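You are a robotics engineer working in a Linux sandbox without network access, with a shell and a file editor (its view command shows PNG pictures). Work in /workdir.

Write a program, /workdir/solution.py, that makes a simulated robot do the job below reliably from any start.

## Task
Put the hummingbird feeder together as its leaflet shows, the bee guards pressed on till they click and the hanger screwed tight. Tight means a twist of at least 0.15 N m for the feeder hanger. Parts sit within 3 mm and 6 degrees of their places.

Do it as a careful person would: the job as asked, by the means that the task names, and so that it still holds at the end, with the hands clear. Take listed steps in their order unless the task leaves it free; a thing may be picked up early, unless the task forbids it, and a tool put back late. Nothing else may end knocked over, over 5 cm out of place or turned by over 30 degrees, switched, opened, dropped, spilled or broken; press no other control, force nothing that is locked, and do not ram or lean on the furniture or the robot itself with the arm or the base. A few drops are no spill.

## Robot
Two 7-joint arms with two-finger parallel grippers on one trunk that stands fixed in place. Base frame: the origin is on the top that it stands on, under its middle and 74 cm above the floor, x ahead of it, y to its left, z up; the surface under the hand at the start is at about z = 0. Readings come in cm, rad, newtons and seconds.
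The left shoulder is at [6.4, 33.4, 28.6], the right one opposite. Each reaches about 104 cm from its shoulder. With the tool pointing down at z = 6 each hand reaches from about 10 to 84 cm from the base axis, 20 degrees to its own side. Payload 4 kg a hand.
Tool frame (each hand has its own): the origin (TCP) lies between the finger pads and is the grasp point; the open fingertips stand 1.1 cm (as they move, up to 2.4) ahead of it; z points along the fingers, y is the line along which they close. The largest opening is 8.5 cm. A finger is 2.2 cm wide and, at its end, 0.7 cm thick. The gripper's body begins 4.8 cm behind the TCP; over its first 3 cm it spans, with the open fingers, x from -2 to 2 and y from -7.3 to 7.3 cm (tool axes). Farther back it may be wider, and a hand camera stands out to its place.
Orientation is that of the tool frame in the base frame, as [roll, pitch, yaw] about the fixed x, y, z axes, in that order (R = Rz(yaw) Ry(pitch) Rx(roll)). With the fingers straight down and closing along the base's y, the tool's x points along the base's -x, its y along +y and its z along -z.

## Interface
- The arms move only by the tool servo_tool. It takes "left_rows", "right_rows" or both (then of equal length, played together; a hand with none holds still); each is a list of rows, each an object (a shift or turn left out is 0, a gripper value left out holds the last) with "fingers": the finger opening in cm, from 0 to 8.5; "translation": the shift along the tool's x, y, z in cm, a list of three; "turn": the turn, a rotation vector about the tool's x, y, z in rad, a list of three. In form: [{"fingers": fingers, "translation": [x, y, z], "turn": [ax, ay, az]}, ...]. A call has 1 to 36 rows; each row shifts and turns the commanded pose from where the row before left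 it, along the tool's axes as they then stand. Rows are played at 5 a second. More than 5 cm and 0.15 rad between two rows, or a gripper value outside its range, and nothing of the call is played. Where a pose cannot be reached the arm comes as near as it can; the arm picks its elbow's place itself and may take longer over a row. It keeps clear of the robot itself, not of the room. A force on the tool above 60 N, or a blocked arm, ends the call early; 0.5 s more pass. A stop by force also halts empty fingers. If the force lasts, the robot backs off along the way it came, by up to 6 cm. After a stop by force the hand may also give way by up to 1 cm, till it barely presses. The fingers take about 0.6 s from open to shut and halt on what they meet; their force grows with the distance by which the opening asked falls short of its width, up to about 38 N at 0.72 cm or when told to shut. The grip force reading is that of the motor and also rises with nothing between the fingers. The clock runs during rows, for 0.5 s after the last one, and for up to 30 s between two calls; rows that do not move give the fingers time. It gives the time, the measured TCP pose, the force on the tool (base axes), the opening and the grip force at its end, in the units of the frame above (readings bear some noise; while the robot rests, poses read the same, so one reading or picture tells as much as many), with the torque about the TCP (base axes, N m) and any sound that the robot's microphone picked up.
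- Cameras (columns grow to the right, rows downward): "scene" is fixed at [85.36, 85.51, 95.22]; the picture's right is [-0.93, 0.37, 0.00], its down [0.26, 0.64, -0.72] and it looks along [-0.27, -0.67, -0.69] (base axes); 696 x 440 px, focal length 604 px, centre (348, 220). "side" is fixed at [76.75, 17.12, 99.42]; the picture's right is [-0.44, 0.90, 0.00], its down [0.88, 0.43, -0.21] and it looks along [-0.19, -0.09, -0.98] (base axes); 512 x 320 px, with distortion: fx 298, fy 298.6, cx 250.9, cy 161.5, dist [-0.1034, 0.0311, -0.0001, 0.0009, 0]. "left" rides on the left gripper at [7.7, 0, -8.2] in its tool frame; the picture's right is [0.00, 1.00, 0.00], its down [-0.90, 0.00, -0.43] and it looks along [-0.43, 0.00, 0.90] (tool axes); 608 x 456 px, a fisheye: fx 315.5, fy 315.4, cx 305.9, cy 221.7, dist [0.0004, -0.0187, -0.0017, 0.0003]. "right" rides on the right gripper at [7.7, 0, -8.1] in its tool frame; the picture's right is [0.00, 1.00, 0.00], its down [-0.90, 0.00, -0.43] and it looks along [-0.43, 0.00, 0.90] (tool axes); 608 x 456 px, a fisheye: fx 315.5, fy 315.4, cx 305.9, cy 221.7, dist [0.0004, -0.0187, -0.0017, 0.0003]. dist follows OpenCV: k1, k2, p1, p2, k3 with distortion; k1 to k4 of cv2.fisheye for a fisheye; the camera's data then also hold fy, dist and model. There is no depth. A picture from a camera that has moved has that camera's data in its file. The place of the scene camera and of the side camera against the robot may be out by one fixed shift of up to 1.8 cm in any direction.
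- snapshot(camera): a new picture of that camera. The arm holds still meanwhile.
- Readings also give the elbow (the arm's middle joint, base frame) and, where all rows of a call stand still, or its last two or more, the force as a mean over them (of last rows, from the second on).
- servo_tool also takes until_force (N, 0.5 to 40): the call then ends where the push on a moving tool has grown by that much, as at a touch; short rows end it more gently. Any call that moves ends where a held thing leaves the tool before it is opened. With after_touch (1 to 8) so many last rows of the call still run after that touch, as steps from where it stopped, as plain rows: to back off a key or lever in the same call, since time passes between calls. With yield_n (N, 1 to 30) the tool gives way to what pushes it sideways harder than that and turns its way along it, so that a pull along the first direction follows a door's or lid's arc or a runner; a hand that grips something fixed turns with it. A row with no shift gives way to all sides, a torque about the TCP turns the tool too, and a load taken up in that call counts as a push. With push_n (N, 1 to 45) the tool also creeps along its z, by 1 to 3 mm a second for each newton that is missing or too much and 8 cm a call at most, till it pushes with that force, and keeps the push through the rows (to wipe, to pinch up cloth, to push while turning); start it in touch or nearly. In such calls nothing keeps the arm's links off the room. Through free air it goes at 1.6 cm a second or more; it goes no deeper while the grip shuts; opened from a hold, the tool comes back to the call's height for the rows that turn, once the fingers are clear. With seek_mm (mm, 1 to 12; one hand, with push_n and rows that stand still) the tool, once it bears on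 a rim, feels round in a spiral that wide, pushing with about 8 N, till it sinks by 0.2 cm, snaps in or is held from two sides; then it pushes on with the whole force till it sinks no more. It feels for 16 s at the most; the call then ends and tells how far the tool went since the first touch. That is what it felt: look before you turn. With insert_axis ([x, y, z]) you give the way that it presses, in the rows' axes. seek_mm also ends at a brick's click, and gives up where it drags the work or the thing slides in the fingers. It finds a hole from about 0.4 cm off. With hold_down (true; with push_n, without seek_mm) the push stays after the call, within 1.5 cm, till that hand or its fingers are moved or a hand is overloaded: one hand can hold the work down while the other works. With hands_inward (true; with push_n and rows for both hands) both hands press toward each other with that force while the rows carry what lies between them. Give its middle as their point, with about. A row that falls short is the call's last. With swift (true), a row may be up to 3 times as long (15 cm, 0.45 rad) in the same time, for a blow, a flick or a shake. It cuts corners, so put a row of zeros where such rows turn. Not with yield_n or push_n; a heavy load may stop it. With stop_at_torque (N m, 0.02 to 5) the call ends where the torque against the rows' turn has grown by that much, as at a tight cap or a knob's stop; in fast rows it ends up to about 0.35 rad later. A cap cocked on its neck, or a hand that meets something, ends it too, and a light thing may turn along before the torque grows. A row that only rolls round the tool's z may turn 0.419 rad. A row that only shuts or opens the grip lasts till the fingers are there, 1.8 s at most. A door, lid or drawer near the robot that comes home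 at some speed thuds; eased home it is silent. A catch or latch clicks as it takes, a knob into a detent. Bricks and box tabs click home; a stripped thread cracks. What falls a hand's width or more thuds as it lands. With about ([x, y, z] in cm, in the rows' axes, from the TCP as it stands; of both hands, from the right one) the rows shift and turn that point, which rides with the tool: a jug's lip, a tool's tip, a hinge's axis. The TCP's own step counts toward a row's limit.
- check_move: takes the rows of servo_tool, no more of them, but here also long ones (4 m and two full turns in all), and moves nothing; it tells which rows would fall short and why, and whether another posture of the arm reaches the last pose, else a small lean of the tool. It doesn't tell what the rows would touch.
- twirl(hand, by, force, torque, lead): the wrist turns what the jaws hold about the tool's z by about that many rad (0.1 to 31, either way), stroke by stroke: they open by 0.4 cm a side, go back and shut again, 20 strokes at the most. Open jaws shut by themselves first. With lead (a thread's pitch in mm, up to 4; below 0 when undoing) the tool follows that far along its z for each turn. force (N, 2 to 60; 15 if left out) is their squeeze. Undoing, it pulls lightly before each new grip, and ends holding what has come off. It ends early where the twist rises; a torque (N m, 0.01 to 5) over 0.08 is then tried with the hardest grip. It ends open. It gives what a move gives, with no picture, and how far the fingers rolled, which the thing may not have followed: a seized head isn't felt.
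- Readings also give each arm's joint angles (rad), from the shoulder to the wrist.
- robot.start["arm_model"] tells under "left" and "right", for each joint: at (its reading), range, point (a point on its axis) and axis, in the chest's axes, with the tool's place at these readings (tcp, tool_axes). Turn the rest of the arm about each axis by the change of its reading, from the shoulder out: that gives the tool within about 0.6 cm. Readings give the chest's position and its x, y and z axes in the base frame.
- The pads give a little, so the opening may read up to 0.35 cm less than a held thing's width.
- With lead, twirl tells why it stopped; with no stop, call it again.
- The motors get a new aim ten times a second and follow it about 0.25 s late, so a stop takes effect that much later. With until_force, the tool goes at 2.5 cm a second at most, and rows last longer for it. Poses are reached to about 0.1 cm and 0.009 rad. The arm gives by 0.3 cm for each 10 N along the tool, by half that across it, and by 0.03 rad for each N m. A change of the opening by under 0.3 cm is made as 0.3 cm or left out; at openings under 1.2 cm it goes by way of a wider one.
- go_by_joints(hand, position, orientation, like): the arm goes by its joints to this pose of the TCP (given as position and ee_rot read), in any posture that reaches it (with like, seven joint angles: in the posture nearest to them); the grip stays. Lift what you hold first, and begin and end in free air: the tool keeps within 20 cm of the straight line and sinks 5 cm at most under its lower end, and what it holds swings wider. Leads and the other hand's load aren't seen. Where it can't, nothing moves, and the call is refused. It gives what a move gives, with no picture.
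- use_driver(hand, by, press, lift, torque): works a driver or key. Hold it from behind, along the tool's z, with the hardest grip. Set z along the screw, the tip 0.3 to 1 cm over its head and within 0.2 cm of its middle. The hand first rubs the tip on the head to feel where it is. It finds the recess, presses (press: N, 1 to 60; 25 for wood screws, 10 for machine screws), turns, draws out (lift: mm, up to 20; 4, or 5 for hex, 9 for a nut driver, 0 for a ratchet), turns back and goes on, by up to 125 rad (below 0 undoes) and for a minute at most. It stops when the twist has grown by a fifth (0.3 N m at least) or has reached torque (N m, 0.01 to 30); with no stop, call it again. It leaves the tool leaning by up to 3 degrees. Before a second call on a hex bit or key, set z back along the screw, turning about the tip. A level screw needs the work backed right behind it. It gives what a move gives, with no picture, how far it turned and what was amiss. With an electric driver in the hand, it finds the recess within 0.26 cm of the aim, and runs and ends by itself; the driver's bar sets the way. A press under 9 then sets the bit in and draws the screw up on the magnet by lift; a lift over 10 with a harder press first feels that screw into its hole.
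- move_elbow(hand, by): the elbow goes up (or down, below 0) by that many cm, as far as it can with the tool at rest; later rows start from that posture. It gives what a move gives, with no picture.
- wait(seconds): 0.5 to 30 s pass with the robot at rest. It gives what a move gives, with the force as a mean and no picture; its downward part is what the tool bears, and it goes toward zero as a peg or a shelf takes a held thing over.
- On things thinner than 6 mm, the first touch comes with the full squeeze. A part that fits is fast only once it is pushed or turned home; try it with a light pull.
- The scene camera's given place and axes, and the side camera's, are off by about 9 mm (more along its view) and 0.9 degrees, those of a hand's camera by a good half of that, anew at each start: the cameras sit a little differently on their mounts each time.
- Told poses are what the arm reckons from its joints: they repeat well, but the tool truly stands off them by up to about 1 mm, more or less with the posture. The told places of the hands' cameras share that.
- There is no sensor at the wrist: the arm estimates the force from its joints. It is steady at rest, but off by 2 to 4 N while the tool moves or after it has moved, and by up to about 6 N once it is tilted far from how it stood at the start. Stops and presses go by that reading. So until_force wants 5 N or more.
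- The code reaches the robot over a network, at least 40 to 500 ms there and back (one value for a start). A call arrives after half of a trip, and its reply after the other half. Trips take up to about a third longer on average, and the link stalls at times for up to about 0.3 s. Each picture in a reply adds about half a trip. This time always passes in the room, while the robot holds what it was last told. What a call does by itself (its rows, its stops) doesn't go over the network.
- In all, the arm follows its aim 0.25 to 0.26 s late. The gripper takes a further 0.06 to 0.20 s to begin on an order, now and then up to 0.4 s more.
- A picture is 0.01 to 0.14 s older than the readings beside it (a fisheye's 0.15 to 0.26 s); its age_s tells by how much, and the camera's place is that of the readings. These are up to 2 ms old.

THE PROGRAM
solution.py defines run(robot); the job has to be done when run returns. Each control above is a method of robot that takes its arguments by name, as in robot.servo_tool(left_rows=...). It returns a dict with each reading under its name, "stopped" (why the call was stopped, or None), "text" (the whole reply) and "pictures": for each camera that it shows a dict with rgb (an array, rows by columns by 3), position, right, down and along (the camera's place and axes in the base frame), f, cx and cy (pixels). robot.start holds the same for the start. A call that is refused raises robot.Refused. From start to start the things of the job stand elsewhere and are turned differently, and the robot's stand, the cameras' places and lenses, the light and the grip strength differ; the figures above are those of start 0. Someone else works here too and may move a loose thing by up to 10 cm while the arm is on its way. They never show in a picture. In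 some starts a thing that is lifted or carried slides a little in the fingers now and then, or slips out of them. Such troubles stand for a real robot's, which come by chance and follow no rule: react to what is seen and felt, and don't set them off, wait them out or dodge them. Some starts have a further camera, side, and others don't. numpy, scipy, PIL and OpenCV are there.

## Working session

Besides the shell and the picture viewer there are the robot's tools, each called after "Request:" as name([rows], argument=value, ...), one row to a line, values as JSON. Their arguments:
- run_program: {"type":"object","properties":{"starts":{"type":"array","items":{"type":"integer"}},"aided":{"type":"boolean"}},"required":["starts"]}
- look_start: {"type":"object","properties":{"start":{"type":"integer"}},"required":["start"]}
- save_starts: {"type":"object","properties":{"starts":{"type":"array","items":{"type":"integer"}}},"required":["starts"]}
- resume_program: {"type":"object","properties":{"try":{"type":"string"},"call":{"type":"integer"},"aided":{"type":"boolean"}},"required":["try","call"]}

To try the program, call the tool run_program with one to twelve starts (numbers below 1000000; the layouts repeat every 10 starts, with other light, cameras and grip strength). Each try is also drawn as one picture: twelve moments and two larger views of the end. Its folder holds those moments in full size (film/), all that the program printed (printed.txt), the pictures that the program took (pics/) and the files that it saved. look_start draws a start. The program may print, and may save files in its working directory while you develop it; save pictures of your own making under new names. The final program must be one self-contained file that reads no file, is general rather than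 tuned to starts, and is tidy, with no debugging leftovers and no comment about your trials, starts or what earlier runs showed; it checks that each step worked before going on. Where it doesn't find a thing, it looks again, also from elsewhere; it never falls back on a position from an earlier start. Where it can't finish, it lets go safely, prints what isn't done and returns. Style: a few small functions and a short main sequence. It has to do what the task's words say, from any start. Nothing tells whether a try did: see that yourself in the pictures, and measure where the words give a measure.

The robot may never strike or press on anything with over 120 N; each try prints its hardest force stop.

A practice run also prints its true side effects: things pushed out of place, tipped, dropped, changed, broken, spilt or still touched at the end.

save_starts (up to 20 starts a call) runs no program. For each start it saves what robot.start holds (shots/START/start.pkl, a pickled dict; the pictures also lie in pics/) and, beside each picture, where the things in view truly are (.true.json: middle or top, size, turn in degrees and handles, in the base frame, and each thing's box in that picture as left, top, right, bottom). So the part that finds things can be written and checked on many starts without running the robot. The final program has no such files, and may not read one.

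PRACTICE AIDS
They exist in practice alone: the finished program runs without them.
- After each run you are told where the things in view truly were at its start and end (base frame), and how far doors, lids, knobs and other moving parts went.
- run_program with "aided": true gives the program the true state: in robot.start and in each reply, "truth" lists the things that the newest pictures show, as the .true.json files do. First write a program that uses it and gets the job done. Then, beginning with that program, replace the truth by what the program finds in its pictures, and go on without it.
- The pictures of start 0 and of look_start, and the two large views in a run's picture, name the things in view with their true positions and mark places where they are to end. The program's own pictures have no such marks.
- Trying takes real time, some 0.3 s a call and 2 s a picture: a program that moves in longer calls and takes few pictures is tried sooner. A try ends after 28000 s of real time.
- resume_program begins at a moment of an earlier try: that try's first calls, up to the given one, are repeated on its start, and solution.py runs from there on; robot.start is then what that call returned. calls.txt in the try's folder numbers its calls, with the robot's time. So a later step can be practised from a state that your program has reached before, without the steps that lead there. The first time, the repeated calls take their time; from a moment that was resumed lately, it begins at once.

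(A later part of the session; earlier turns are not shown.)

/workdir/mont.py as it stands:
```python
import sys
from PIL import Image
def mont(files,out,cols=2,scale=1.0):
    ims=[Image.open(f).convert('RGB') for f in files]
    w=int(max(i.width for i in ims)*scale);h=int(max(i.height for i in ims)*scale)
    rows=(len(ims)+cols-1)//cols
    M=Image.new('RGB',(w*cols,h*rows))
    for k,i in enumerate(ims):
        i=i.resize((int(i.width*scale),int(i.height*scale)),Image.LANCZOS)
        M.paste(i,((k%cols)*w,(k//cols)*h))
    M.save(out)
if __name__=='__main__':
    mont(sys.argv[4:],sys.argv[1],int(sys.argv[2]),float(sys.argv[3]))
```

View /workdir/v/a.png

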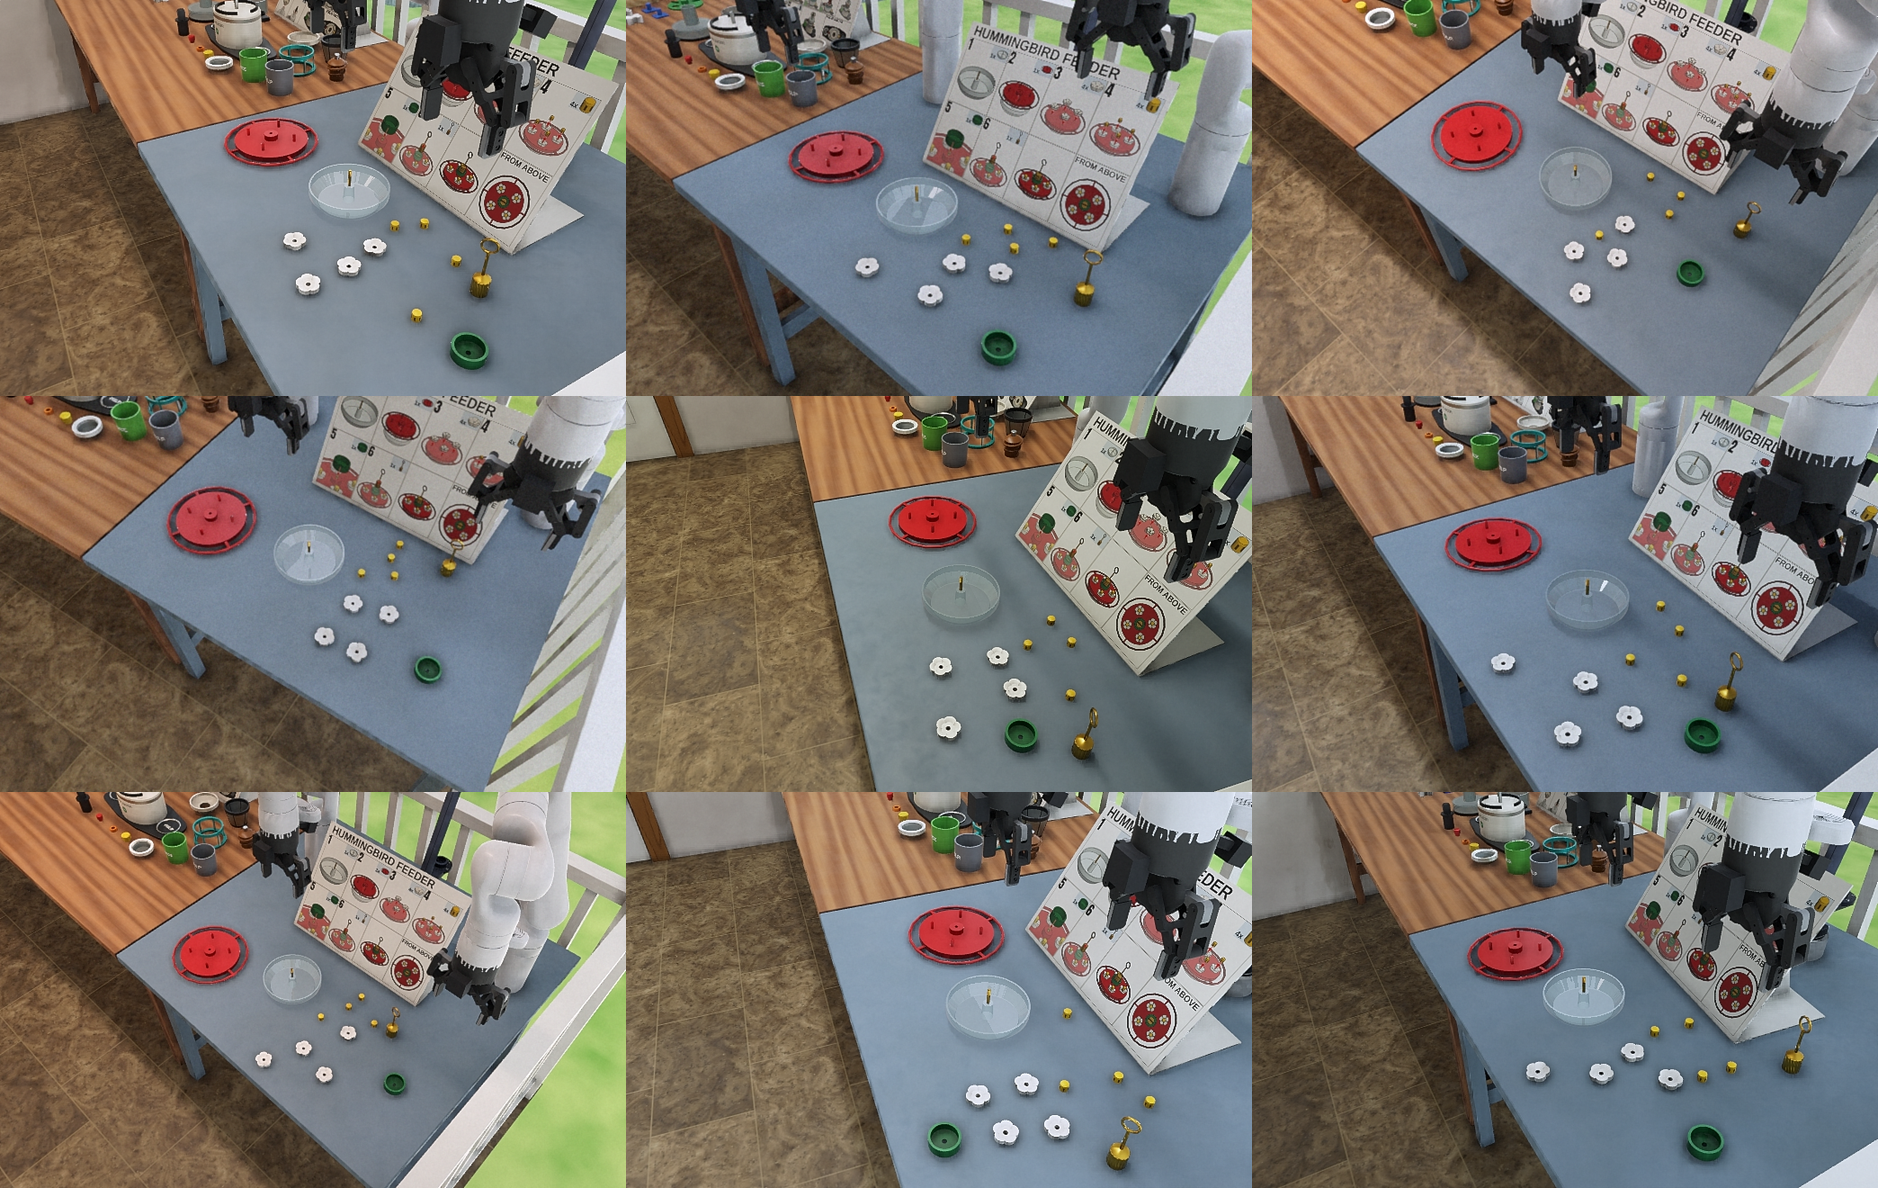

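Request:
look_start(start=2)

```text
time_s: 0.0
left_position: [38.02, 25.85, 33.63]
left_ee_rot: [-3.142, 0.0, -3.141]
left_wrist_force: [0.0, 0.0, 0.0]
left_ft_torque: [0.0, 0.0, 0.0]
left_width: 8.53
left_grasp_force: 0.0
left_joint angles: [-0.925, 0.454, -1.644, 1.691, 0.454, 1.496, 2.377]
left_elbow: [15.8, 48.0, 66.69]
right_position: [49.85, -33.55, 24.4]
right_ee_rot: [3.14, 0.0, 3.14]
right_wrist_force: [0.0, 0.0, 0.0]
right_ft_torque: [0.0, 0.0, 0.0]
right_width: 8.53
right_grasp_force: 0.0
right_joint angles: [-0.672, 0.581, -1.058, 1.592, 0.522, 1.279, 2.672]
right_elbow: [23.2, -47.82, 64.1]
chest position: [0.02, -0.01, 28.57]
chest axes: [[1.0, 0.0, 0.0], [0.0, 1.0, 0.0], [0.0, 0.0, 1.0]]
pictures: runs/002_start2/pics/000_scene.png, runs/002_start2/pics/000_right.png, runs/002_start2/pics/000_left.png, runs/002_start2/pics/000_side.png
```

View /workdir/runs/002_start2/pics/000_scene.png

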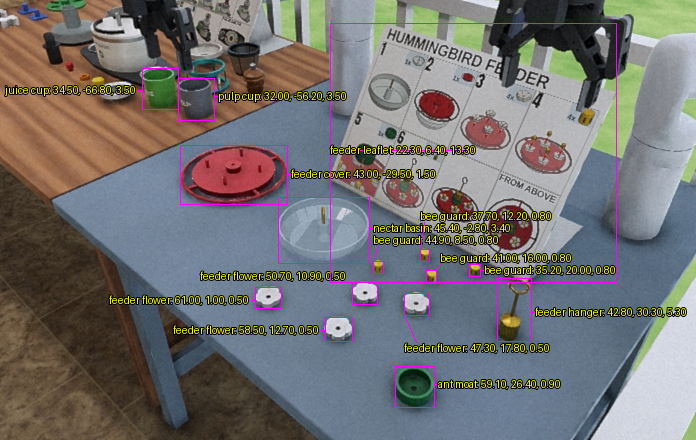

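```bash
cd /workdir; cat > solution.py <<'EOF'
import numpy as np
from scipy.spatial.transform import Rotation as Rot

class Arm:
    def __init__(s, robot, side):
        s.r, s.side, s.last = robot, side, robot.start
        s.p, s.R = s.pose()
    def pose(s):
        return np.array(s.last[s.side+'_position']), Rot.from_euler('xyz', s.last[s.side+'_ee_rot']).as_matrix()
    def rows(s, p, R, step=4.0, turn=0.14, fingers=None):
        p=np.array(p,float)
        rv = Rot.from_matrix(s.R.T@R).as_rotvec()
        n = max(1, int(np.ceil(max(np.linalg.norm(p-s.p)/step, np.linalg.norm(rv)/turn))))
        out=[];Rc=s.R
        for i in range(n):
            row={'translation':list(Rc.T@(p-s.p)/n),'turn':list(rv/n)}
            if fingers is not None: row['fingers']=fingers
            out.append(row); Rc=Rc@Rot.from_rotvec(rv/n).as_matrix()
        return out
    def go(s,p,R,**k):
        rows=s.rows(p,R,**k)
        for i in range(0,len(rows),36):
            s.last=s.r.servo_tool(**{s.side+'_rows':rows[i:i+36]})
        s.p,s.R=np.array(p,float),R
        print(s.side,np.round(p,2),'->',s.last[s.side+'_position'],s.last[s.side+'_ee_rot'],s.last['stopped'],list(s.last['pictures']))
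def down(yaw=0,pitch=0):
    return Rot.from_euler('z',yaw).as_matrix()@Rot.from_euler('y',pitch).as_matrix()@np.diag([-1.,1,-1])
def run(robot):
    L,R=Arm(robot,'left'),Arm(robot,'right')
    R.go([50,-30,30],down())
    print(R.last['text'])
    L.go([50,10,34],down())
    L.go([45,8,30],down(0,1.1))
    robot.snapshot(camera='left')
    L.go([36,16,24],down(0,1.1))
    r=robot.snapshot(camera='left'); print(r['text'])
    L.go([36,6,24],down(0,1.1))
    robot.snapshot(camera='left')
    L.go([36,-4,24],down(0,1.1))
    robot.snapshot(camera='left')
    L.go([38,-4,15],down(0,1.1))
    robot.snapshot(camera='left')
    L.go([38,6,15],down(0,1.1))
    robot.snapshot(camera='left')
    L.go([38,16,15],down(0,1.1))
    robot.snapshot(camera='left')
    L.go([45,16,30],down())
EOF
```

```text
(no output)
```

```bash
cd /workdir; python3 - <<'EOF'
s=open('solution.py').read()
i=s.index('def run(robot)')
s=s[:i]+'''def run(robot):
    L,R=Arm(robot,'left'),Arm(robot,'right')
    R.go([50,-35,30],down())
    print(R.last['text'])
    L.go([48,16,34],down())
    L.go([48,16,34],down(1.5))
    print(L.last['left_joint angles'])
    L.go([48,16,34],down(3.1416))
    print(L.last['left_joint angles'])
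    for y,x,z in [(6,42,30),(16,32,27),(6,32,27),(-4,32,27),(-4,36,16),(6,36,16),(16,36,16)]:
        L.go([x,y,z],down(3.1416,0.45))
        r=robot.snapshot(camera='left')
    print(r['text'])
    L.go([45,16,30],down(3.1416))
'''
open('solution.py','w').write(s)
EOF
```

```text
(no output)
```

Request:
run_program(starts=[2])

```text
start 2: the program ran to its end; ended at 22 s after 19 calls; force stops 0; side effects: none; picture: runs/003_start2/film.png
truly, at the start (base frame, cm): nectar basin middle [45.4, -2.8, 3.4], turned 98.0 degrees; feeder cover middle [43.0, -29.5, 1.5], turned 79.0 degrees; feeder flower middle [61.0, 1.0, 0.5], turned 63.0 degrees; feeder flower middle [58.5, 12.7, 0.5], turned 137.0 degrees; feeder flower middle [50.7, 10.9, 0.5], turned 113.0 degrees; feeder flower middle [47.3, 17.8, 0.5], turned 154.0 degrees; ant moat middle [59.1, 26.4, 0.9], turned 81.0 degrees; bee guard middle [44.9, 8.5, 0.8], turned 119.0 degrees; bee guard middle [41.0, 16.0, 0.8], turned 112.0 degrees; bee guard middle [37.7, 12.2, 0.8], turned 95.0 degrees; bee guard middle [35.2, 20.0, 0.8], turned 109.0 degrees; feeder hanger middle [42.8, 30.3, 5.3], turned 112.0 degrees; feeder leaflet middle [22.3, 6.4, 13.3], turned 90.0 degrees; pulp cup middle [32.0, -56.2, 3.5], turned 90.0 degrees; juice cup middle [34.5, -66.8, 3.5], turned 90.0 degrees
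truly, at the end (base frame, cm): nectar basin middle [45.4, -2.8, 3.4], turned 98.0 degrees; feeder cover middle [43.0, -29.5, 1.5], turned 79.0 degrees; feeder flower middle [61.0, 1.0, 0.5], turned 63.0 degrees; feeder flower middle [58.5, 12.7, 0.5], turned 137.0 degrees; feeder flower middle [50.7, 10.9, 0.5], turned 113.0 degrees; feeder flower middle [47.3, 17.8, 0.5], turned 154.0 degrees; ant moat middle [59.1, 26.4, 0.9], turned 81.0 degrees; bee guard middle [44.9, 8.5, 0.8], turned 119.0 degrees; bee guard middle [41.0, 16.0, 0.8], turned 112.0 degrees; bee guard middle [37.7, 12.2, 0.8], turned 95.0 degrees; bee guard middle [35.2, 20.0, 0.8], turned 109.0 degrees; feeder hanger middle [42.8, 30.3, 5.3], turned 112.0 degrees; feeder leaflet middle [22.3, 6.4, 13.3], turned 90.0 degrees; pulp cup middle [32.0, -56.2, 3.5], turned 90.0 degrees; juice cup middle [34.5, -66.8, 3.5], turned 90.0 degrees
right [ 50 -35  30] -> [50.01, -35.01, 30.03] [3.14, 0.002, 3.14] None []
time_s: 1.0
left_position: [38.02, 25.84, 33.63]
left_ee_rot: [-3.142, 0.0, -3.141]
left_wrist_force: [0.0, 0.0, 0.1]
left_ft_torque: [0.01, -0.01, 0.0]
left_width: 8.53
left_grasp_force: 0.0
left_joint angles: [-0.925, 0.454, -1.644, 1.691, 0.454, 1.496, 2.377]
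left_elbow: [15.8, 48.0, 66.69]
right_position: [50.01, -35.01, 30.03]
right_ee_rot: [3.14, 0.002, 3.14]
right_wrist_force: [-1.0, -0.6, -2.0]
right_ft_torque: [0.19, -0.04, -0.07]
right_width: 8.53
right_grasp_force: 0.0
right_joint angles: [-0.71, 0.536, -1.091, 1.459, 0.473, 1.429, 2.754]
right_elbow: [21.29, -47.41, 65.09]
right joints allow a turn about the tool's z of: [6.283, -0.873]
chest position: [0.02, -0.01, 28.57]
chest axes: [[1.0, 0.0, 0.0], [0.0, 1.0, 0.0], [0.0, 0.0, 1.0]]
left [48 16 34] -> [47.97, 15.98, 33.99] [3.14, -0.002, -3.141] None []
left [48 16 34] -> [47.97, 16.01, 33.99] [3.138, 0.002, -1.639] None []
[-0.154, 0.473, -0.89, 1.311, 0.361, 1.525, 0.941]
left [48 16 34] -> [47.97, 16.0, 33.97] [3.14, -0.004, 0.002] None []
[0.042, 0.386, -0.524, 1.326, 0.188, 1.475, -0.552]
left [42  6 30] -> [41.89, 6.08, 29.99] [-3.136, -0.452, 0.0] None []
left [32 16 27] -> [31.96, 16.04, 26.96] [-3.14, -0.452, 0.0] None []
left [32  6 27] -> [31.94, 6.12, 26.96] [-3.139, -0.45, 0.0] None []
left [32 -4 27] -> [31.95, -3.94, 27.0] [-3.138, -0.449, 0.0] None []
left [36 -4 16] -> [35.93, -3.96, 16.01] [-3.142, -0.449, 0.0] None []
left [36  6 16] -> [35.94, 6.09, 16.01] [3.138, -0.45, 0.0] None []
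left [36 16 16] -> [35.98, 16.09, 15.99] [3.138, -0.45, 0.002] None []
taken
left [45 16 30] -> [44.98, 16.02, 30.05] [3.138, -0.004, -0.001] None []
```

```bash
cd /workdir; ls -R runs/003_start2 | head -60; cat runs/003_start2/calls.txt; python3 - <<'EOF'
import glob
from PIL import Image
fs=sorted(glob.glob('runs/003_start2/pics/*left.png'))
print(fs)
ims=[Image.open(f).rotate(180) for f in fs[1:]]
for i,im in enumerate(ims): im.save(f'v/l{i}.png')
EOF
python3 mont.py v/a.png 2 1.5 v/l0.png v/l1.png v/l2.png v/l3.png;  python3 mont.py v/b.png 2 1.5 v/l4.png v/l5.png v/l6.png
```

```text
runs/003_start2:
calls.txt
film
film.png
pics
printed.txt
solution.py

runs/003_start2/film:
00_0s.png
01_0s.png
02_5s.png
03_5s.png
04_12s.png
05_12s.png
06_17s.png
07_17s.png
08_22s.png
09_22s.png
10_22s.png
11_22s.png

runs/003_start2/pics:
000_left.json
000_left.png
000_right.json
000_right.png
000_scene.json
000_scene.png
000_side.json
000_side.png
007_left.json
007_left.png
010_left.json
010_left.png
012_left.json
012_left.png
014_left.json
014_left.png
017_left.json
017_left.png
019_left.json
019_left.png
021_left.json
021_left.png
1 1.0 s servo_tool
2 2.6 s servo_tool
3 5.4 s servo_tool
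4 8.4 s servo_tool
5 9.8 s servo_tool
6 10.0 s snapshot
7 11.6 s servo_tool
8 11.7 s snapshot
9 13.7 s servo_tool
10 13.8 s snapshot
11 15.1 s servo_tool
12 15.2 s snapshot
13 17.2 s servo_tool
14 17.4 s snapshot
15 18.6 s servo_tool
16 18.8 s snapshot
17 20.0 s servo_tool
18 20.1 s snapshot
19 22.4 s servo_tool
['runs/003_start2/pics/000_left.png', 'runs/003_start2/pics/007_left.png', 'runs/003_start2/pics/010_left.png', 'runs/003_start2/pics/012_left.png', 'runs/003_start2/pics/014_left.png', 'runs/003_start2/pics/017_left.png', 'runs/003_start2/pics/019_left.png', 'runs/003_start2/pics/021_left.png']
```

View /workdir/v/a.png

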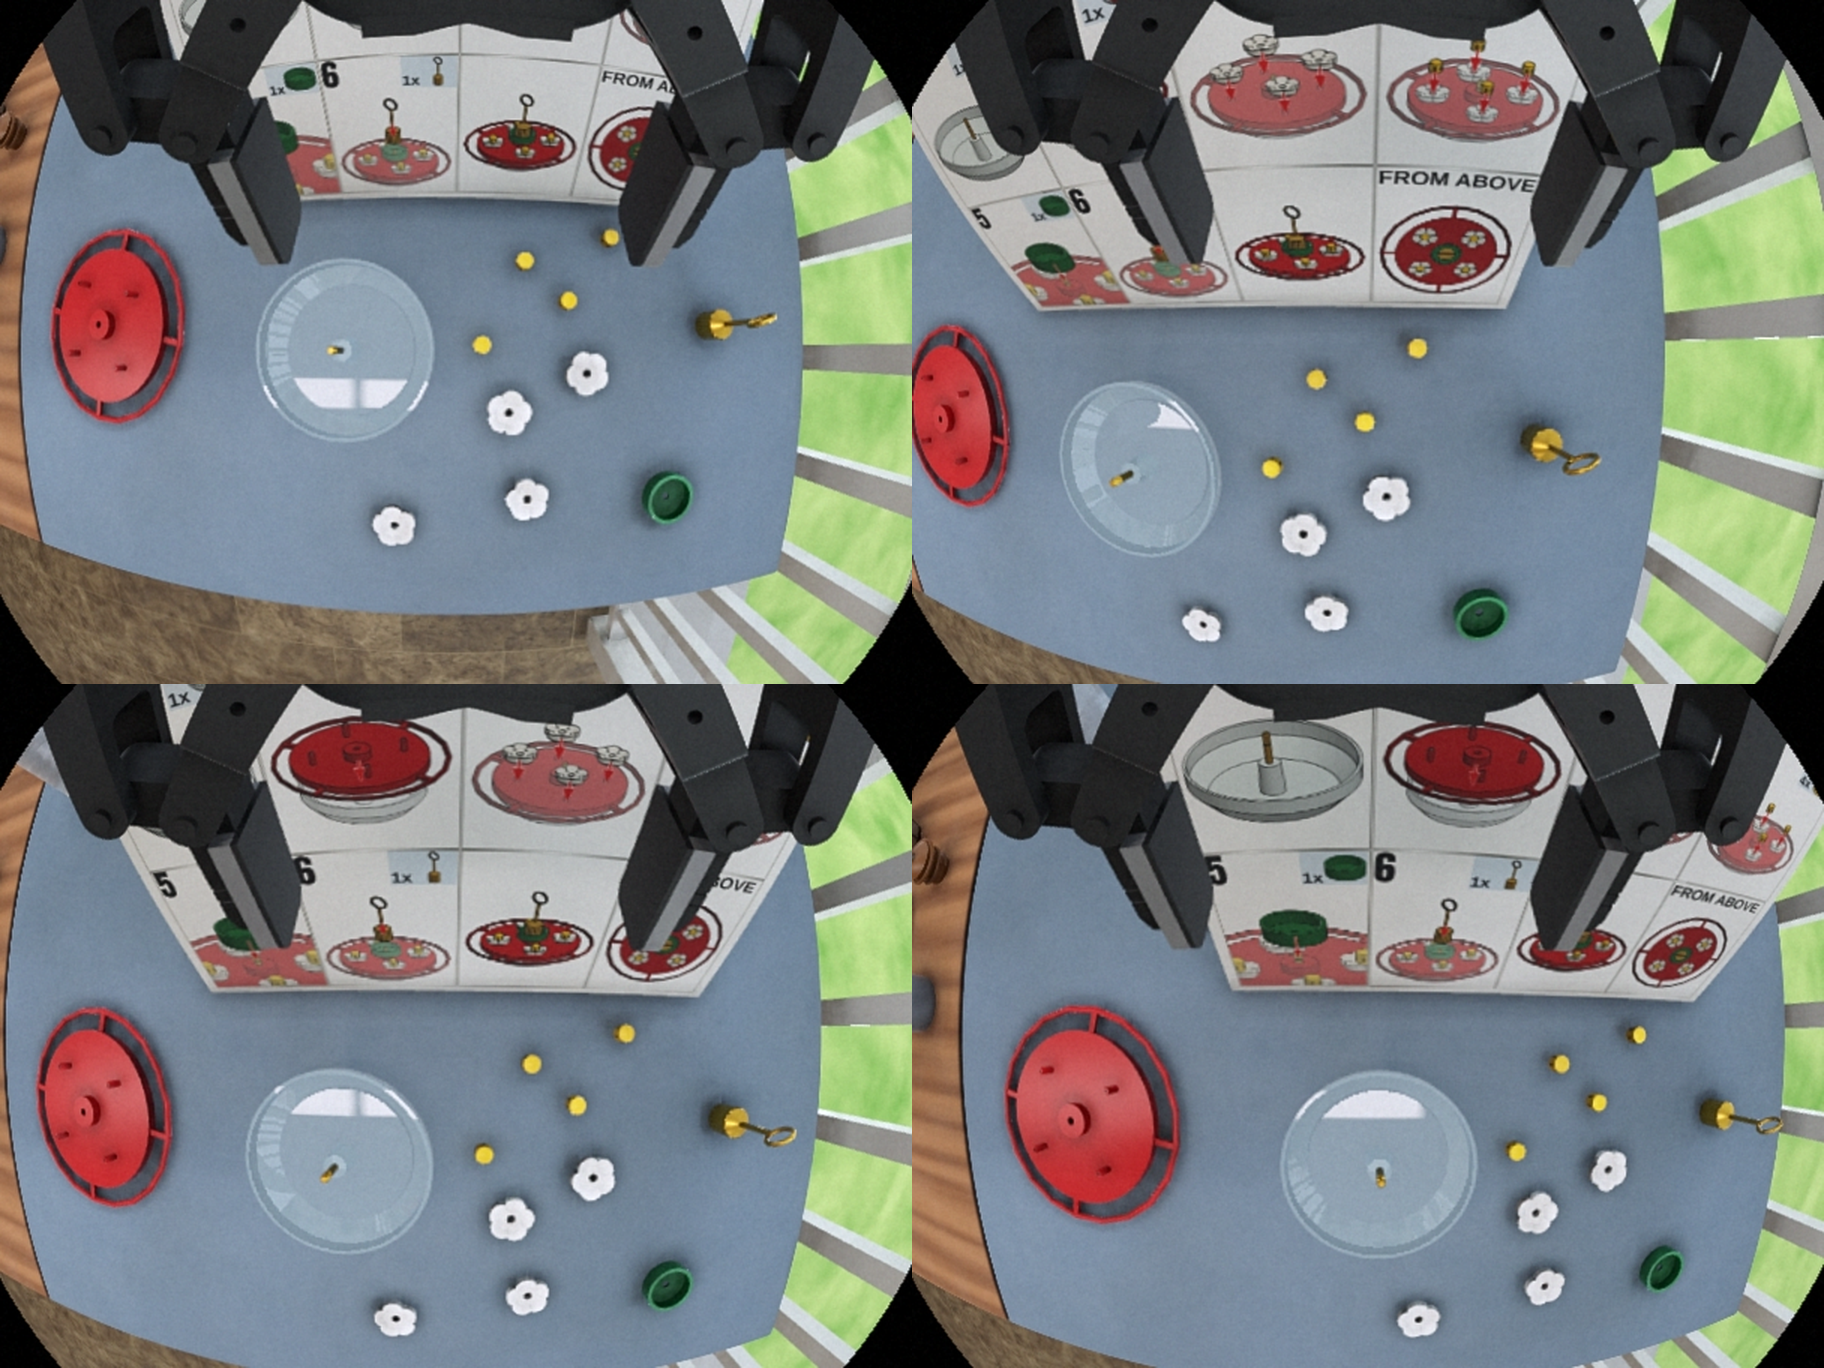

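View /workdir/v/b.png

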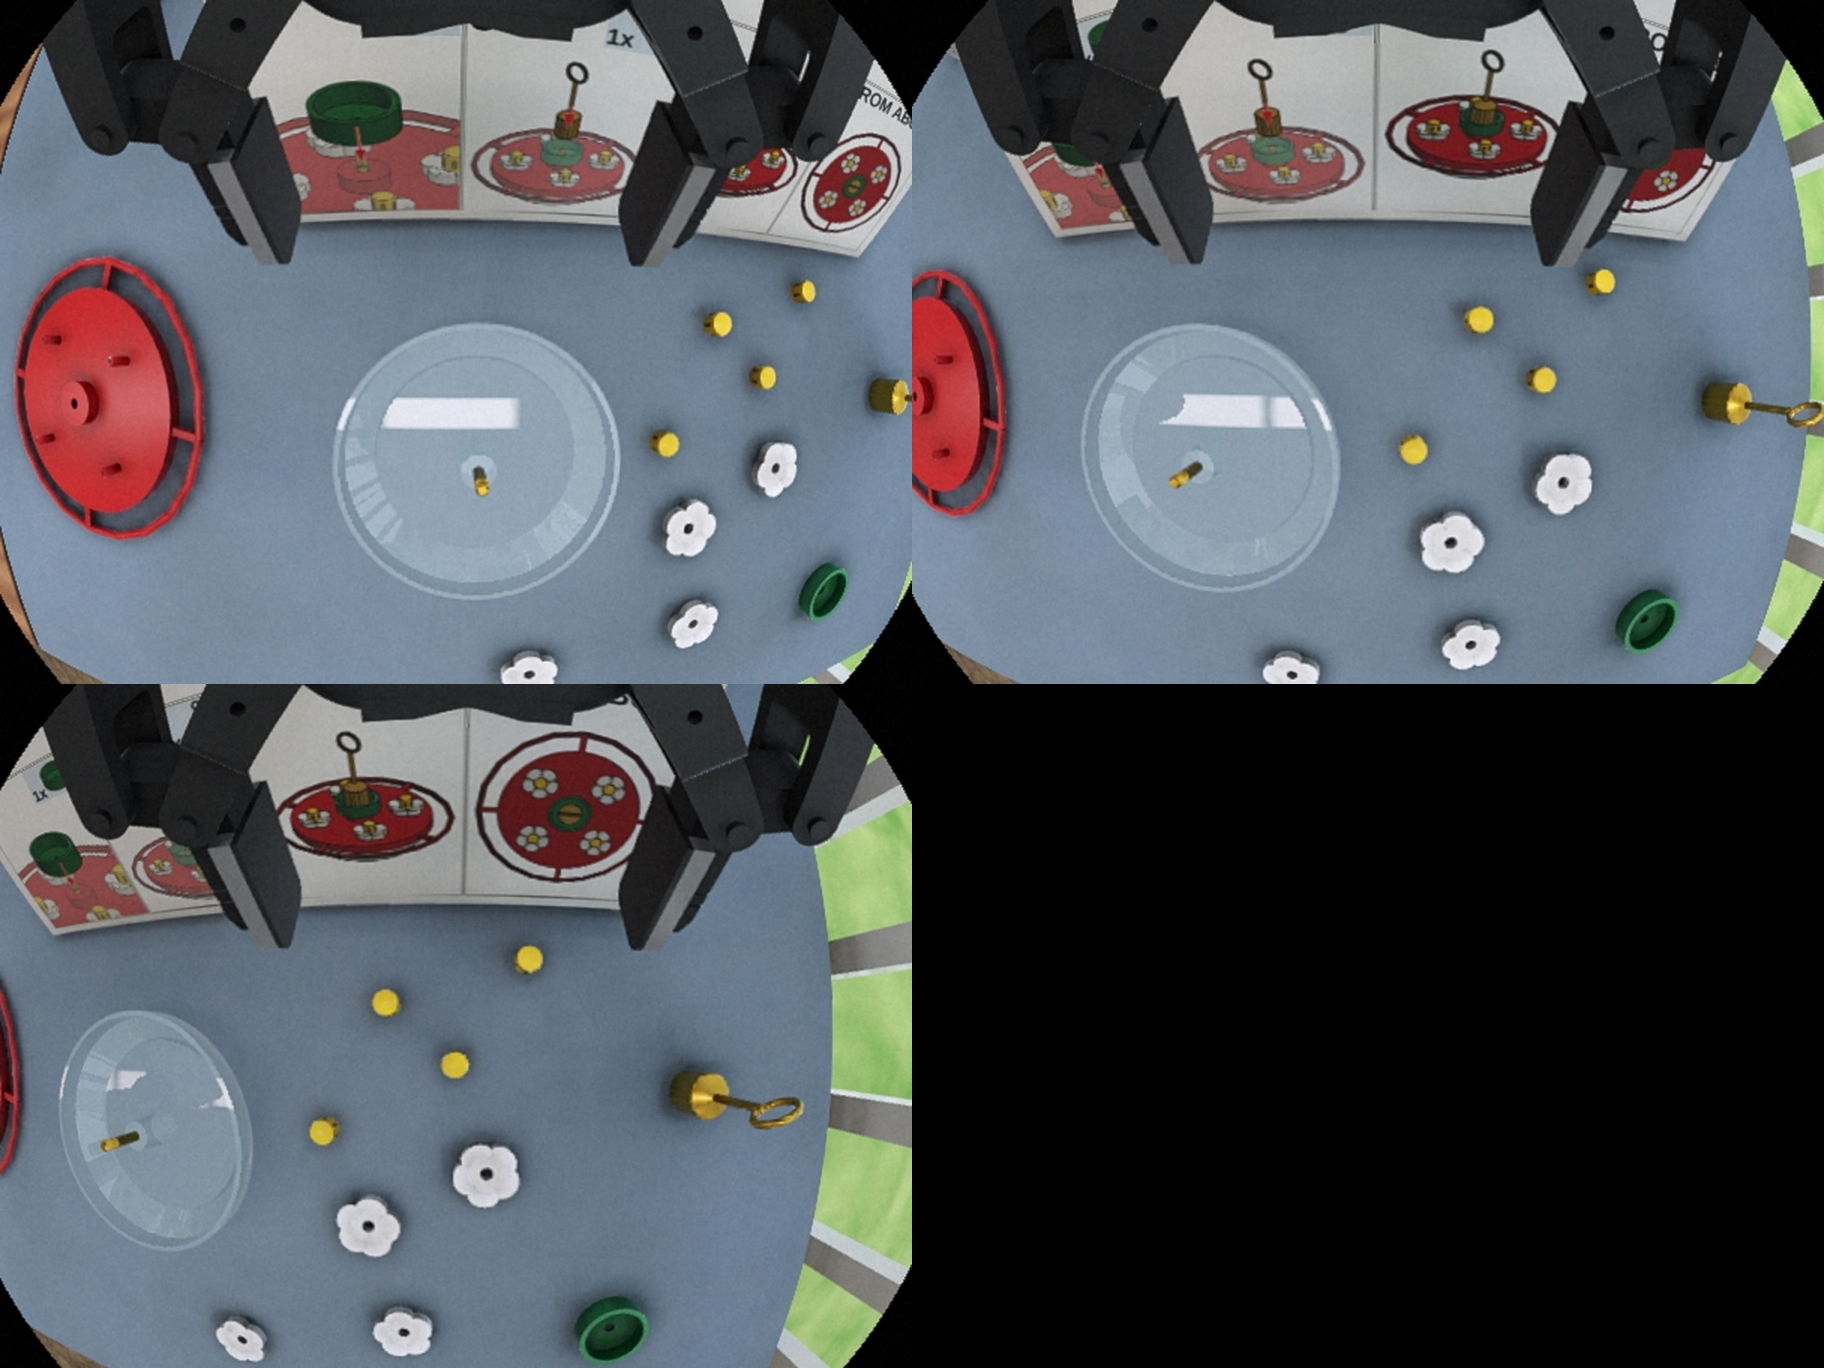

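```bash
cd /workdir; cat > devlib.py <<'EOF'
import numpy as np, pickle
from scipy.spatial.transform import Rotation as Rot

class Arm:
    def __init__(s, robot, side):
        s.r, s.side, s.last = robot, side, robot.start
    @property
    def p(s): return np.array(s.last[s.side+'_position'])
    @property
    def R(s): return Rot.from_euler('xyz', s.last[s.side+'_ee_rot']).as_matrix()
    def g(s,k): return s.last[s.side+'_'+k]
    def rows(s, p, R, step=4.0, turn=0.14, fingers=None):
        p=np.array(p,float)
        rv = Rot.from_matrix(s.R.T@R).as_rotvec()
        n = max(1, int(np.ceil(max(np.linalg.norm(p-s.p)/step, np.linalg.norm(rv)/turn))))
        out=[];Rc=s.R
        for i in range(n):
            row={'translation':[float(x) for x in Rc.T@(p-s.p)/n],'turn':[float(x) for x in rv/n]}
            if fingers is not None: row['fingers']=fingers
            out.append(row); Rc=Rc@Rot.from_rotvec(rv/n).as_matrix()
        return out
    def servo(s,rows,**k):
        s.last=s.r.servo_tool(**{s.side+'_rows':rows},**k)
        return s.last
    def show(s,tag=''):
        print(tag,s.side,s.g('position'),s.g('ee_rot'),'F',s.g('wrist_force'),'T',s.g('ft_torque'),'w',s.g('width'),s.g('grasp_force'),s.last['stopped'],
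              [l for l in s.last['text'].split('\n') if not l.startswith(('left','right','chest','time'))])
    def go(s,p,R=None,step=4.0,turn=0.14,fingers=None,**k):
        rows=s.rows(p,s.R if R is None else R,step,turn,fingers)
        for i in range(0,len(rows),36):
            s.servo(rows[i:i+36],**k)
        s.show(str(np.round(p,2)))
    def grip(s,w):
        s.servo([{'fingers':w}]); s.show('grip')
    def snap(s,name=None,cam=None):
        s.r.wait(seconds=0.5)
        r=s.r.snapshot(camera=cam or s.side)
        if name: pickle.dump(r,open(name+'.pkl','wb'))
        return r
def down(yaw=0,pitch=0):
    "pitch<0 : tool leans forward, camera looks more level"
    return Rot.from_euler('z',yaw).as_matrix()@Rot.from_euler('y',pitch).as_matrix()@np.diag([-1.,1,-1])
EOF
cat devlib.py > solution.py; cat >> solution.py <<'EOF'
def run(robot):
    L,R=Arm(robot,'left'),Arm(robot,'right')
    R.go([43,-29.5,20],down(0)); R.snap('c0')
    R.go([43,-29.5,8],down(0)); R.snap('c1')
    R.go([43,-29.5,8],down(1.57,-0.3)); 
    R.go([43,-29.5,7],down(1.57,-0.8)); R.snap('c2')
    R.go([43,-25,7],down(1.57,-0.8)); R.snap('c3')
    R.go([45.4,-15,12],down(1.57,-0.8))
    R.go([45.4,-7,9],down(1.57,-0.8)); R.snap('b0')
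    R.go([45.4,-2.8,10],down(1.57,-0.7)); R.snap('b1')
    R.go([45.4,-2.8,10],down(1.57,0)); R.snap('b2')
    R.go([45.4,-30,25],down(0))
    L.go([48,16,34],down(1.5))
    L.go([45,20,30],down(3.1416,-0.45))
    L.go([31,21,18],down(3.1416,-0.45))
    L.go([30.5,21,10.5],down(3.1416,-0.45)); L.snap('leaf0')
    L.go([25,21,22],down(3.1416,-0.6)); L.snap('leaf1')
    L.go([25,11,22],down(3.1416,-0.6)); L.snap('leaf2')
    L.go([25,-4,22],down(3.1416,-0.6)); L.snap('leaf3')
    L.go([45,20,25],down(1.57))
    L.go([42.8,30.3,14],down(1.57,-0.5)); L.snap('h0')
    L.go([42.8,24,14],down(1.57,-0.7))
    L.go([42.8,26,7],down(1.57,-0.7)); L.snap('h1')
    L.go([42.8,24,16],down(1.57,-0.7))
    L.go([59.1,26.4,16],down(1.57,-0.4))
    L.go([59.1,27.4,4.5],down(1.57,-0.4)); L.snap('m0')
    L.go([58.5,14,5],down(1.57,-0.7)); L.snap('f0')
    L.go([58.5,14,10],down(1.57,-0.7))
    L.go([45,12,16],down(3.14,-0.7))
    L.go([39,15,5],down(3.14,-0.7)); L.snap('g0')
    L.go([45,16,30],down(3.1416))
EOF
cat > runs_latest.sh <<'EOF'
ls -d runs/* | sort | tail -1
EOF
```

```text
(no output)
```

Request:
run_program(starts=[2])

```text
start 2: the program ran to its end; ended at 73 s after 61 calls; force stops 0; side effects: none; picture: runs/004_start2/film.png
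truly, at the start (base frame, cm): nectar basin middle [45.4, -2.8, 3.4], turned 98.0 degrees; feeder cover middle [43.0, -29.5, 1.5], turned 79.0 degrees; feeder flower middle [61.0, 1.0, 0.5], turned 63.0 degrees; feeder flower middle [58.5, 12.7, 0.5], turned 137.0 degrees; feeder flower middle [50.7, 10.9, 0.5], turned 113.0 degrees; feeder flower middle [47.3, 17.8, 0.5], turned 154.0 degrees; ant moat middle [59.1, 26.4, 0.9], turned 81.0 degrees; bee guard middle [44.9, 8.5, 0.8], turned 119.0 degrees; bee guard middle [41.0, 16.0, 0.8], turned 112.0 degrees; bee guard middle [37.7, 12.2, 0.8], turned 95.0 degrees; bee guard middle [35.2, 20.0, 0.8], turned 109.0 degrees; feeder hanger middle [42.8, 30.3, 5.3], turned 112.0 degrees; feeder leaflet middle [22.3, 6.4, 13.3], turned 90.0 degrees; pulp cup middle [32.0, -56.2, 3.5], turned 90.0 degrees; juice cup middle [34.5, -66.8, 3.5], turned 90.0 degrees
truly, at the end (base frame, cm): nectar basin middle [45.4, -2.8, 3.4], turned 98.0 degrees; feeder cover middle [43.0, -29.5, 1.5], turned 79.0 degrees; feeder flower middle [61.0, 1.0, 0.5], turned 63.0 degrees; feeder flower middle [58.5, 12.7, 0.5], turned 137.0 degrees; feeder flower middle [50.7, 10.9, 0.5], turned 113.0 degrees; feeder flower middle [47.3, 17.8, 0.5], turned 154.0 degrees; ant moat middle [59.1, 26.4, 0.9], turned 81.0 degrees; bee guard middle [44.9, 8.5, 0.8], turned 119.0 degrees; bee guard middle [41.0, 16.0, 0.8], turned 112.0 degrees; bee guard middle [37.7, 12.2, 0.8], turned 95.0 degrees; bee guard middle [35.2, 20.0, 0.8], turned 109.0 degrees; feeder hanger middle [42.8, 30.3, 5.3], turned 112.0 degrees; feeder leaflet middle [22.3, 6.4, 13.3], turned 90.0 degrees; pulp cup middle [32.0, -56.2, 3.5], turned 90.0 degrees; juice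 cup middle [34.5, -66.8, 3.5], turned 90.0 degrees
25, -0.02] w 8.53 0.0 None []
[ 45.4 -30.   25. ] right [45.31, -30.09, 24.9] [3.134, 0.002, 3.138] F [-1.6, 0.6, -1.5] T [0.01, -0.27, -0.01] w 8.53 0.1 None []
[48 16 34] left [47.96, 15.99, 33.91] [3.136, -0.002, -1.639] F [-1.3, -0.4, -0.6] T [0.13, -0.11, -0.03] w 8.53 0.0 None []
[45 20 30] left [45.04, 20.0, 30.01] [-3.14, 0.447, -0.005] F [0.1, 0.2, -0.4] T [0.08, 0.09, 0.14] w 8.53 0.0 None []
[31 21 18] left [31.03, 21.01, 18.07] [3.14, 0.445, 0.004] F [-0.9, 0.7, -1.7] T [-0.12, 0.05, -0.01] w 8.53 0.1 None []
[30.5 21.  10.5] left [30.57, 20.98, 10.4] [-3.138, 0.452, -0.004] F [-0.3, 0.9, 1.3] T [-0.01, -0.11, 0.2] w 8.53 0.0 None []
[25 21 22] left [24.88, 21.02, 22.07] [3.138, 0.595, 0.0] F [-1.8, 0.8, 0.5] T [0.15, -0.27, 0.11] w 8.53 0.1 None []
[25 11 22] left [25.05, 10.98, 21.96] [-3.141, 0.6, 0.0] F [-1.3, -1.1, 0.2] T [0.21, 0.02, -0.07] w 8.53 0.1 None []
[25 -4 22] left [25.08, -3.92, 21.99] [3.14, 0.6, 0.002] F [-2.1, -0.2, 0.0] T [0.3, -0.11, 0.14] w 8.53 0.0 None []
[45 20 25] left [45.04, 19.81, 24.92] [3.136, 0.001, -1.575] F [-0.4, 0.7, 0.4] T [0.09, -0.25, 0.02] w 8.53 0.1 None []
[42.8 30.3 14. ] left [42.79, 30.4, 13.95] [-3.14, 0.501, -1.571] F [-0.3, 0.0, 2.3] T [-0.12, -0.04, -0.03] w 8.53 0.0 None []
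[42.8 24.  14. ] left [42.76, 23.97, 14.08] [-3.14, 0.696, -1.569] F [-1.2, 0.6, 0.5] T [-0.01, -0.13, -0.19] w 8.53 0.0 None []
[42.8 26.   7. ] left [42.9, 25.93, 7.07] [3.14, 0.702, -1.572] F [0.2, -0.6, 0.7] T [0.18, 0.2, 0.21] w 8.53 0.1 None []
[42.8 24.  16. ] left [42.75, 24.19, 15.87] [3.138, 0.702, -1.572] F [-1.7, 1.3, -0.5] T [-0.19, 0.0, 0.02] w 8.53 0.1 None []
[59.1 26.4 16. ] left [59.04, 26.29, 16.03] [-3.138, 0.398, -1.573] F [-2.6, -0.5, -0.6] T [0.16, -0.33, 0.04] w 8.53 0.1 None []
[59.1 27.4  4.5] left [59.12, 27.43, 4.64] [3.141, 0.398, -1.572] F [-1.5, 0.8, -0.2] T [0.04, -0.12, 0.04] w 8.53 0.1 None []
[58.5 14.   5. ] left [58.52, 13.97, 4.92] [3.14, 0.705, -1.571] F [-1.8, 0.9, 0.3] T [-0.1, -0.26, -0.06] w 8.53 0.0 None []
[58.5 14.  10. ] left [58.45, 14.02, 9.97] [-3.14, 0.698, -1.573] F [-0.7, 0.7, 0.7] T [0.02, -0.14, -0.05] w 8.53 0.1 None []
[45 12 16] left [45.07, 11.98, 15.92] [-3.136, 0.702, 0.0] F [-1.4, -0.3, 1.1] T [0.07, -0.2, 0.09] w 8.53 0.0 None []
[39 15  5] left [38.96, 15.0, 5.03] [3.138, 0.698, -0.005] F [-1.2, 1.2, 1.9] T [0.05, -0.17, 0.1] w 8.53 0.1 None []
[45 16 30] left [45.06, 16.09, 30.08] [3.136, 0.0, 0.005] F [-2.5, -0.2, 1.4] T [0.16, -0.34, -0.1] w 8.53 0.0 None []
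```

```bash
cd /workdir; ls runs/004_start2; cat > pk.py <<'EOF'
import sys,pickle,glob,numpy as np
from PIL import Image,ImageDraw
# pk.py out cols scale dir names...   (name[:x0,y0,x1,y1][:r])
out,cols,scale,d=sys.argv[1],int(sys.argv[2]),float(sys.argv[3]),sys.argv[4]
ims=[]
for n in sys.argv[5:]:
    a=n.split(':')
    r=pickle.load(open(f'{d}/{a[0]}.pkl','rb'))
    im=Image.fromarray(list(r['pictures'].values())[0]['rgb'])
    if len(a)>1 and a[1]: im=im.crop(tuple(map(int,a[1].split(','))))
    if len(a)>2: im=im.rotate(180)
    im=im.resize((int(im.width*scale),int(im.height*scale)),Image.BICUBIC)
    ImageDraw.Draw(im).text((3,3),a[0],fill=(255,255,0)); ims.append(im)
w=max(i.width for i in ims);h=max(i.height for i in ims)
M=Image.new('RGB',(w*cols,h*((len(ims)+cols-1)//cols)))
for k,i in enumerate(ims): M.paste(i,((k%cols)*w,(k//cols)*h))
M.save(out)
EOF
D=$(dirname $(find runs/004_start2 -name c0.pkl)); echo $D; python3 pk.py v/a.png 2 2 $D leaf0:100,60,500,400:r leaf1:100,60,500,400:r leaf2:100,60,500,400:r leaf3:100,60,500,400:r; python3 pk.py v/b.png 3 1.5 $D c1:100,0,500,330 c2:100,0,500,330 c3:100,0,500,330 b0:100,0,500,330 b1:100,0,500,330 b2:100,0,500,330;  python3 pk.py v/c.png 3 1.5 $D h0:100,0,500,400 h1:100,0,500,400 m0:100,0,500,400 f0:100,0,500,400 g0:100,0,500,400
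```

```text
b0.pkl
b1.pkl
b2.pkl
c0.pkl
c1.pkl
c2.pkl
c3.pkl
calls.txt
f0.pkl
film
film.png
g0.pkl
h0.pkl
h1.pkl
leaf0.pkl
leaf1.pkl
leaf2.pkl
leaf3.pkl
m0.pkl
pics
printed.txt
solution.py
runs/004_start2
```

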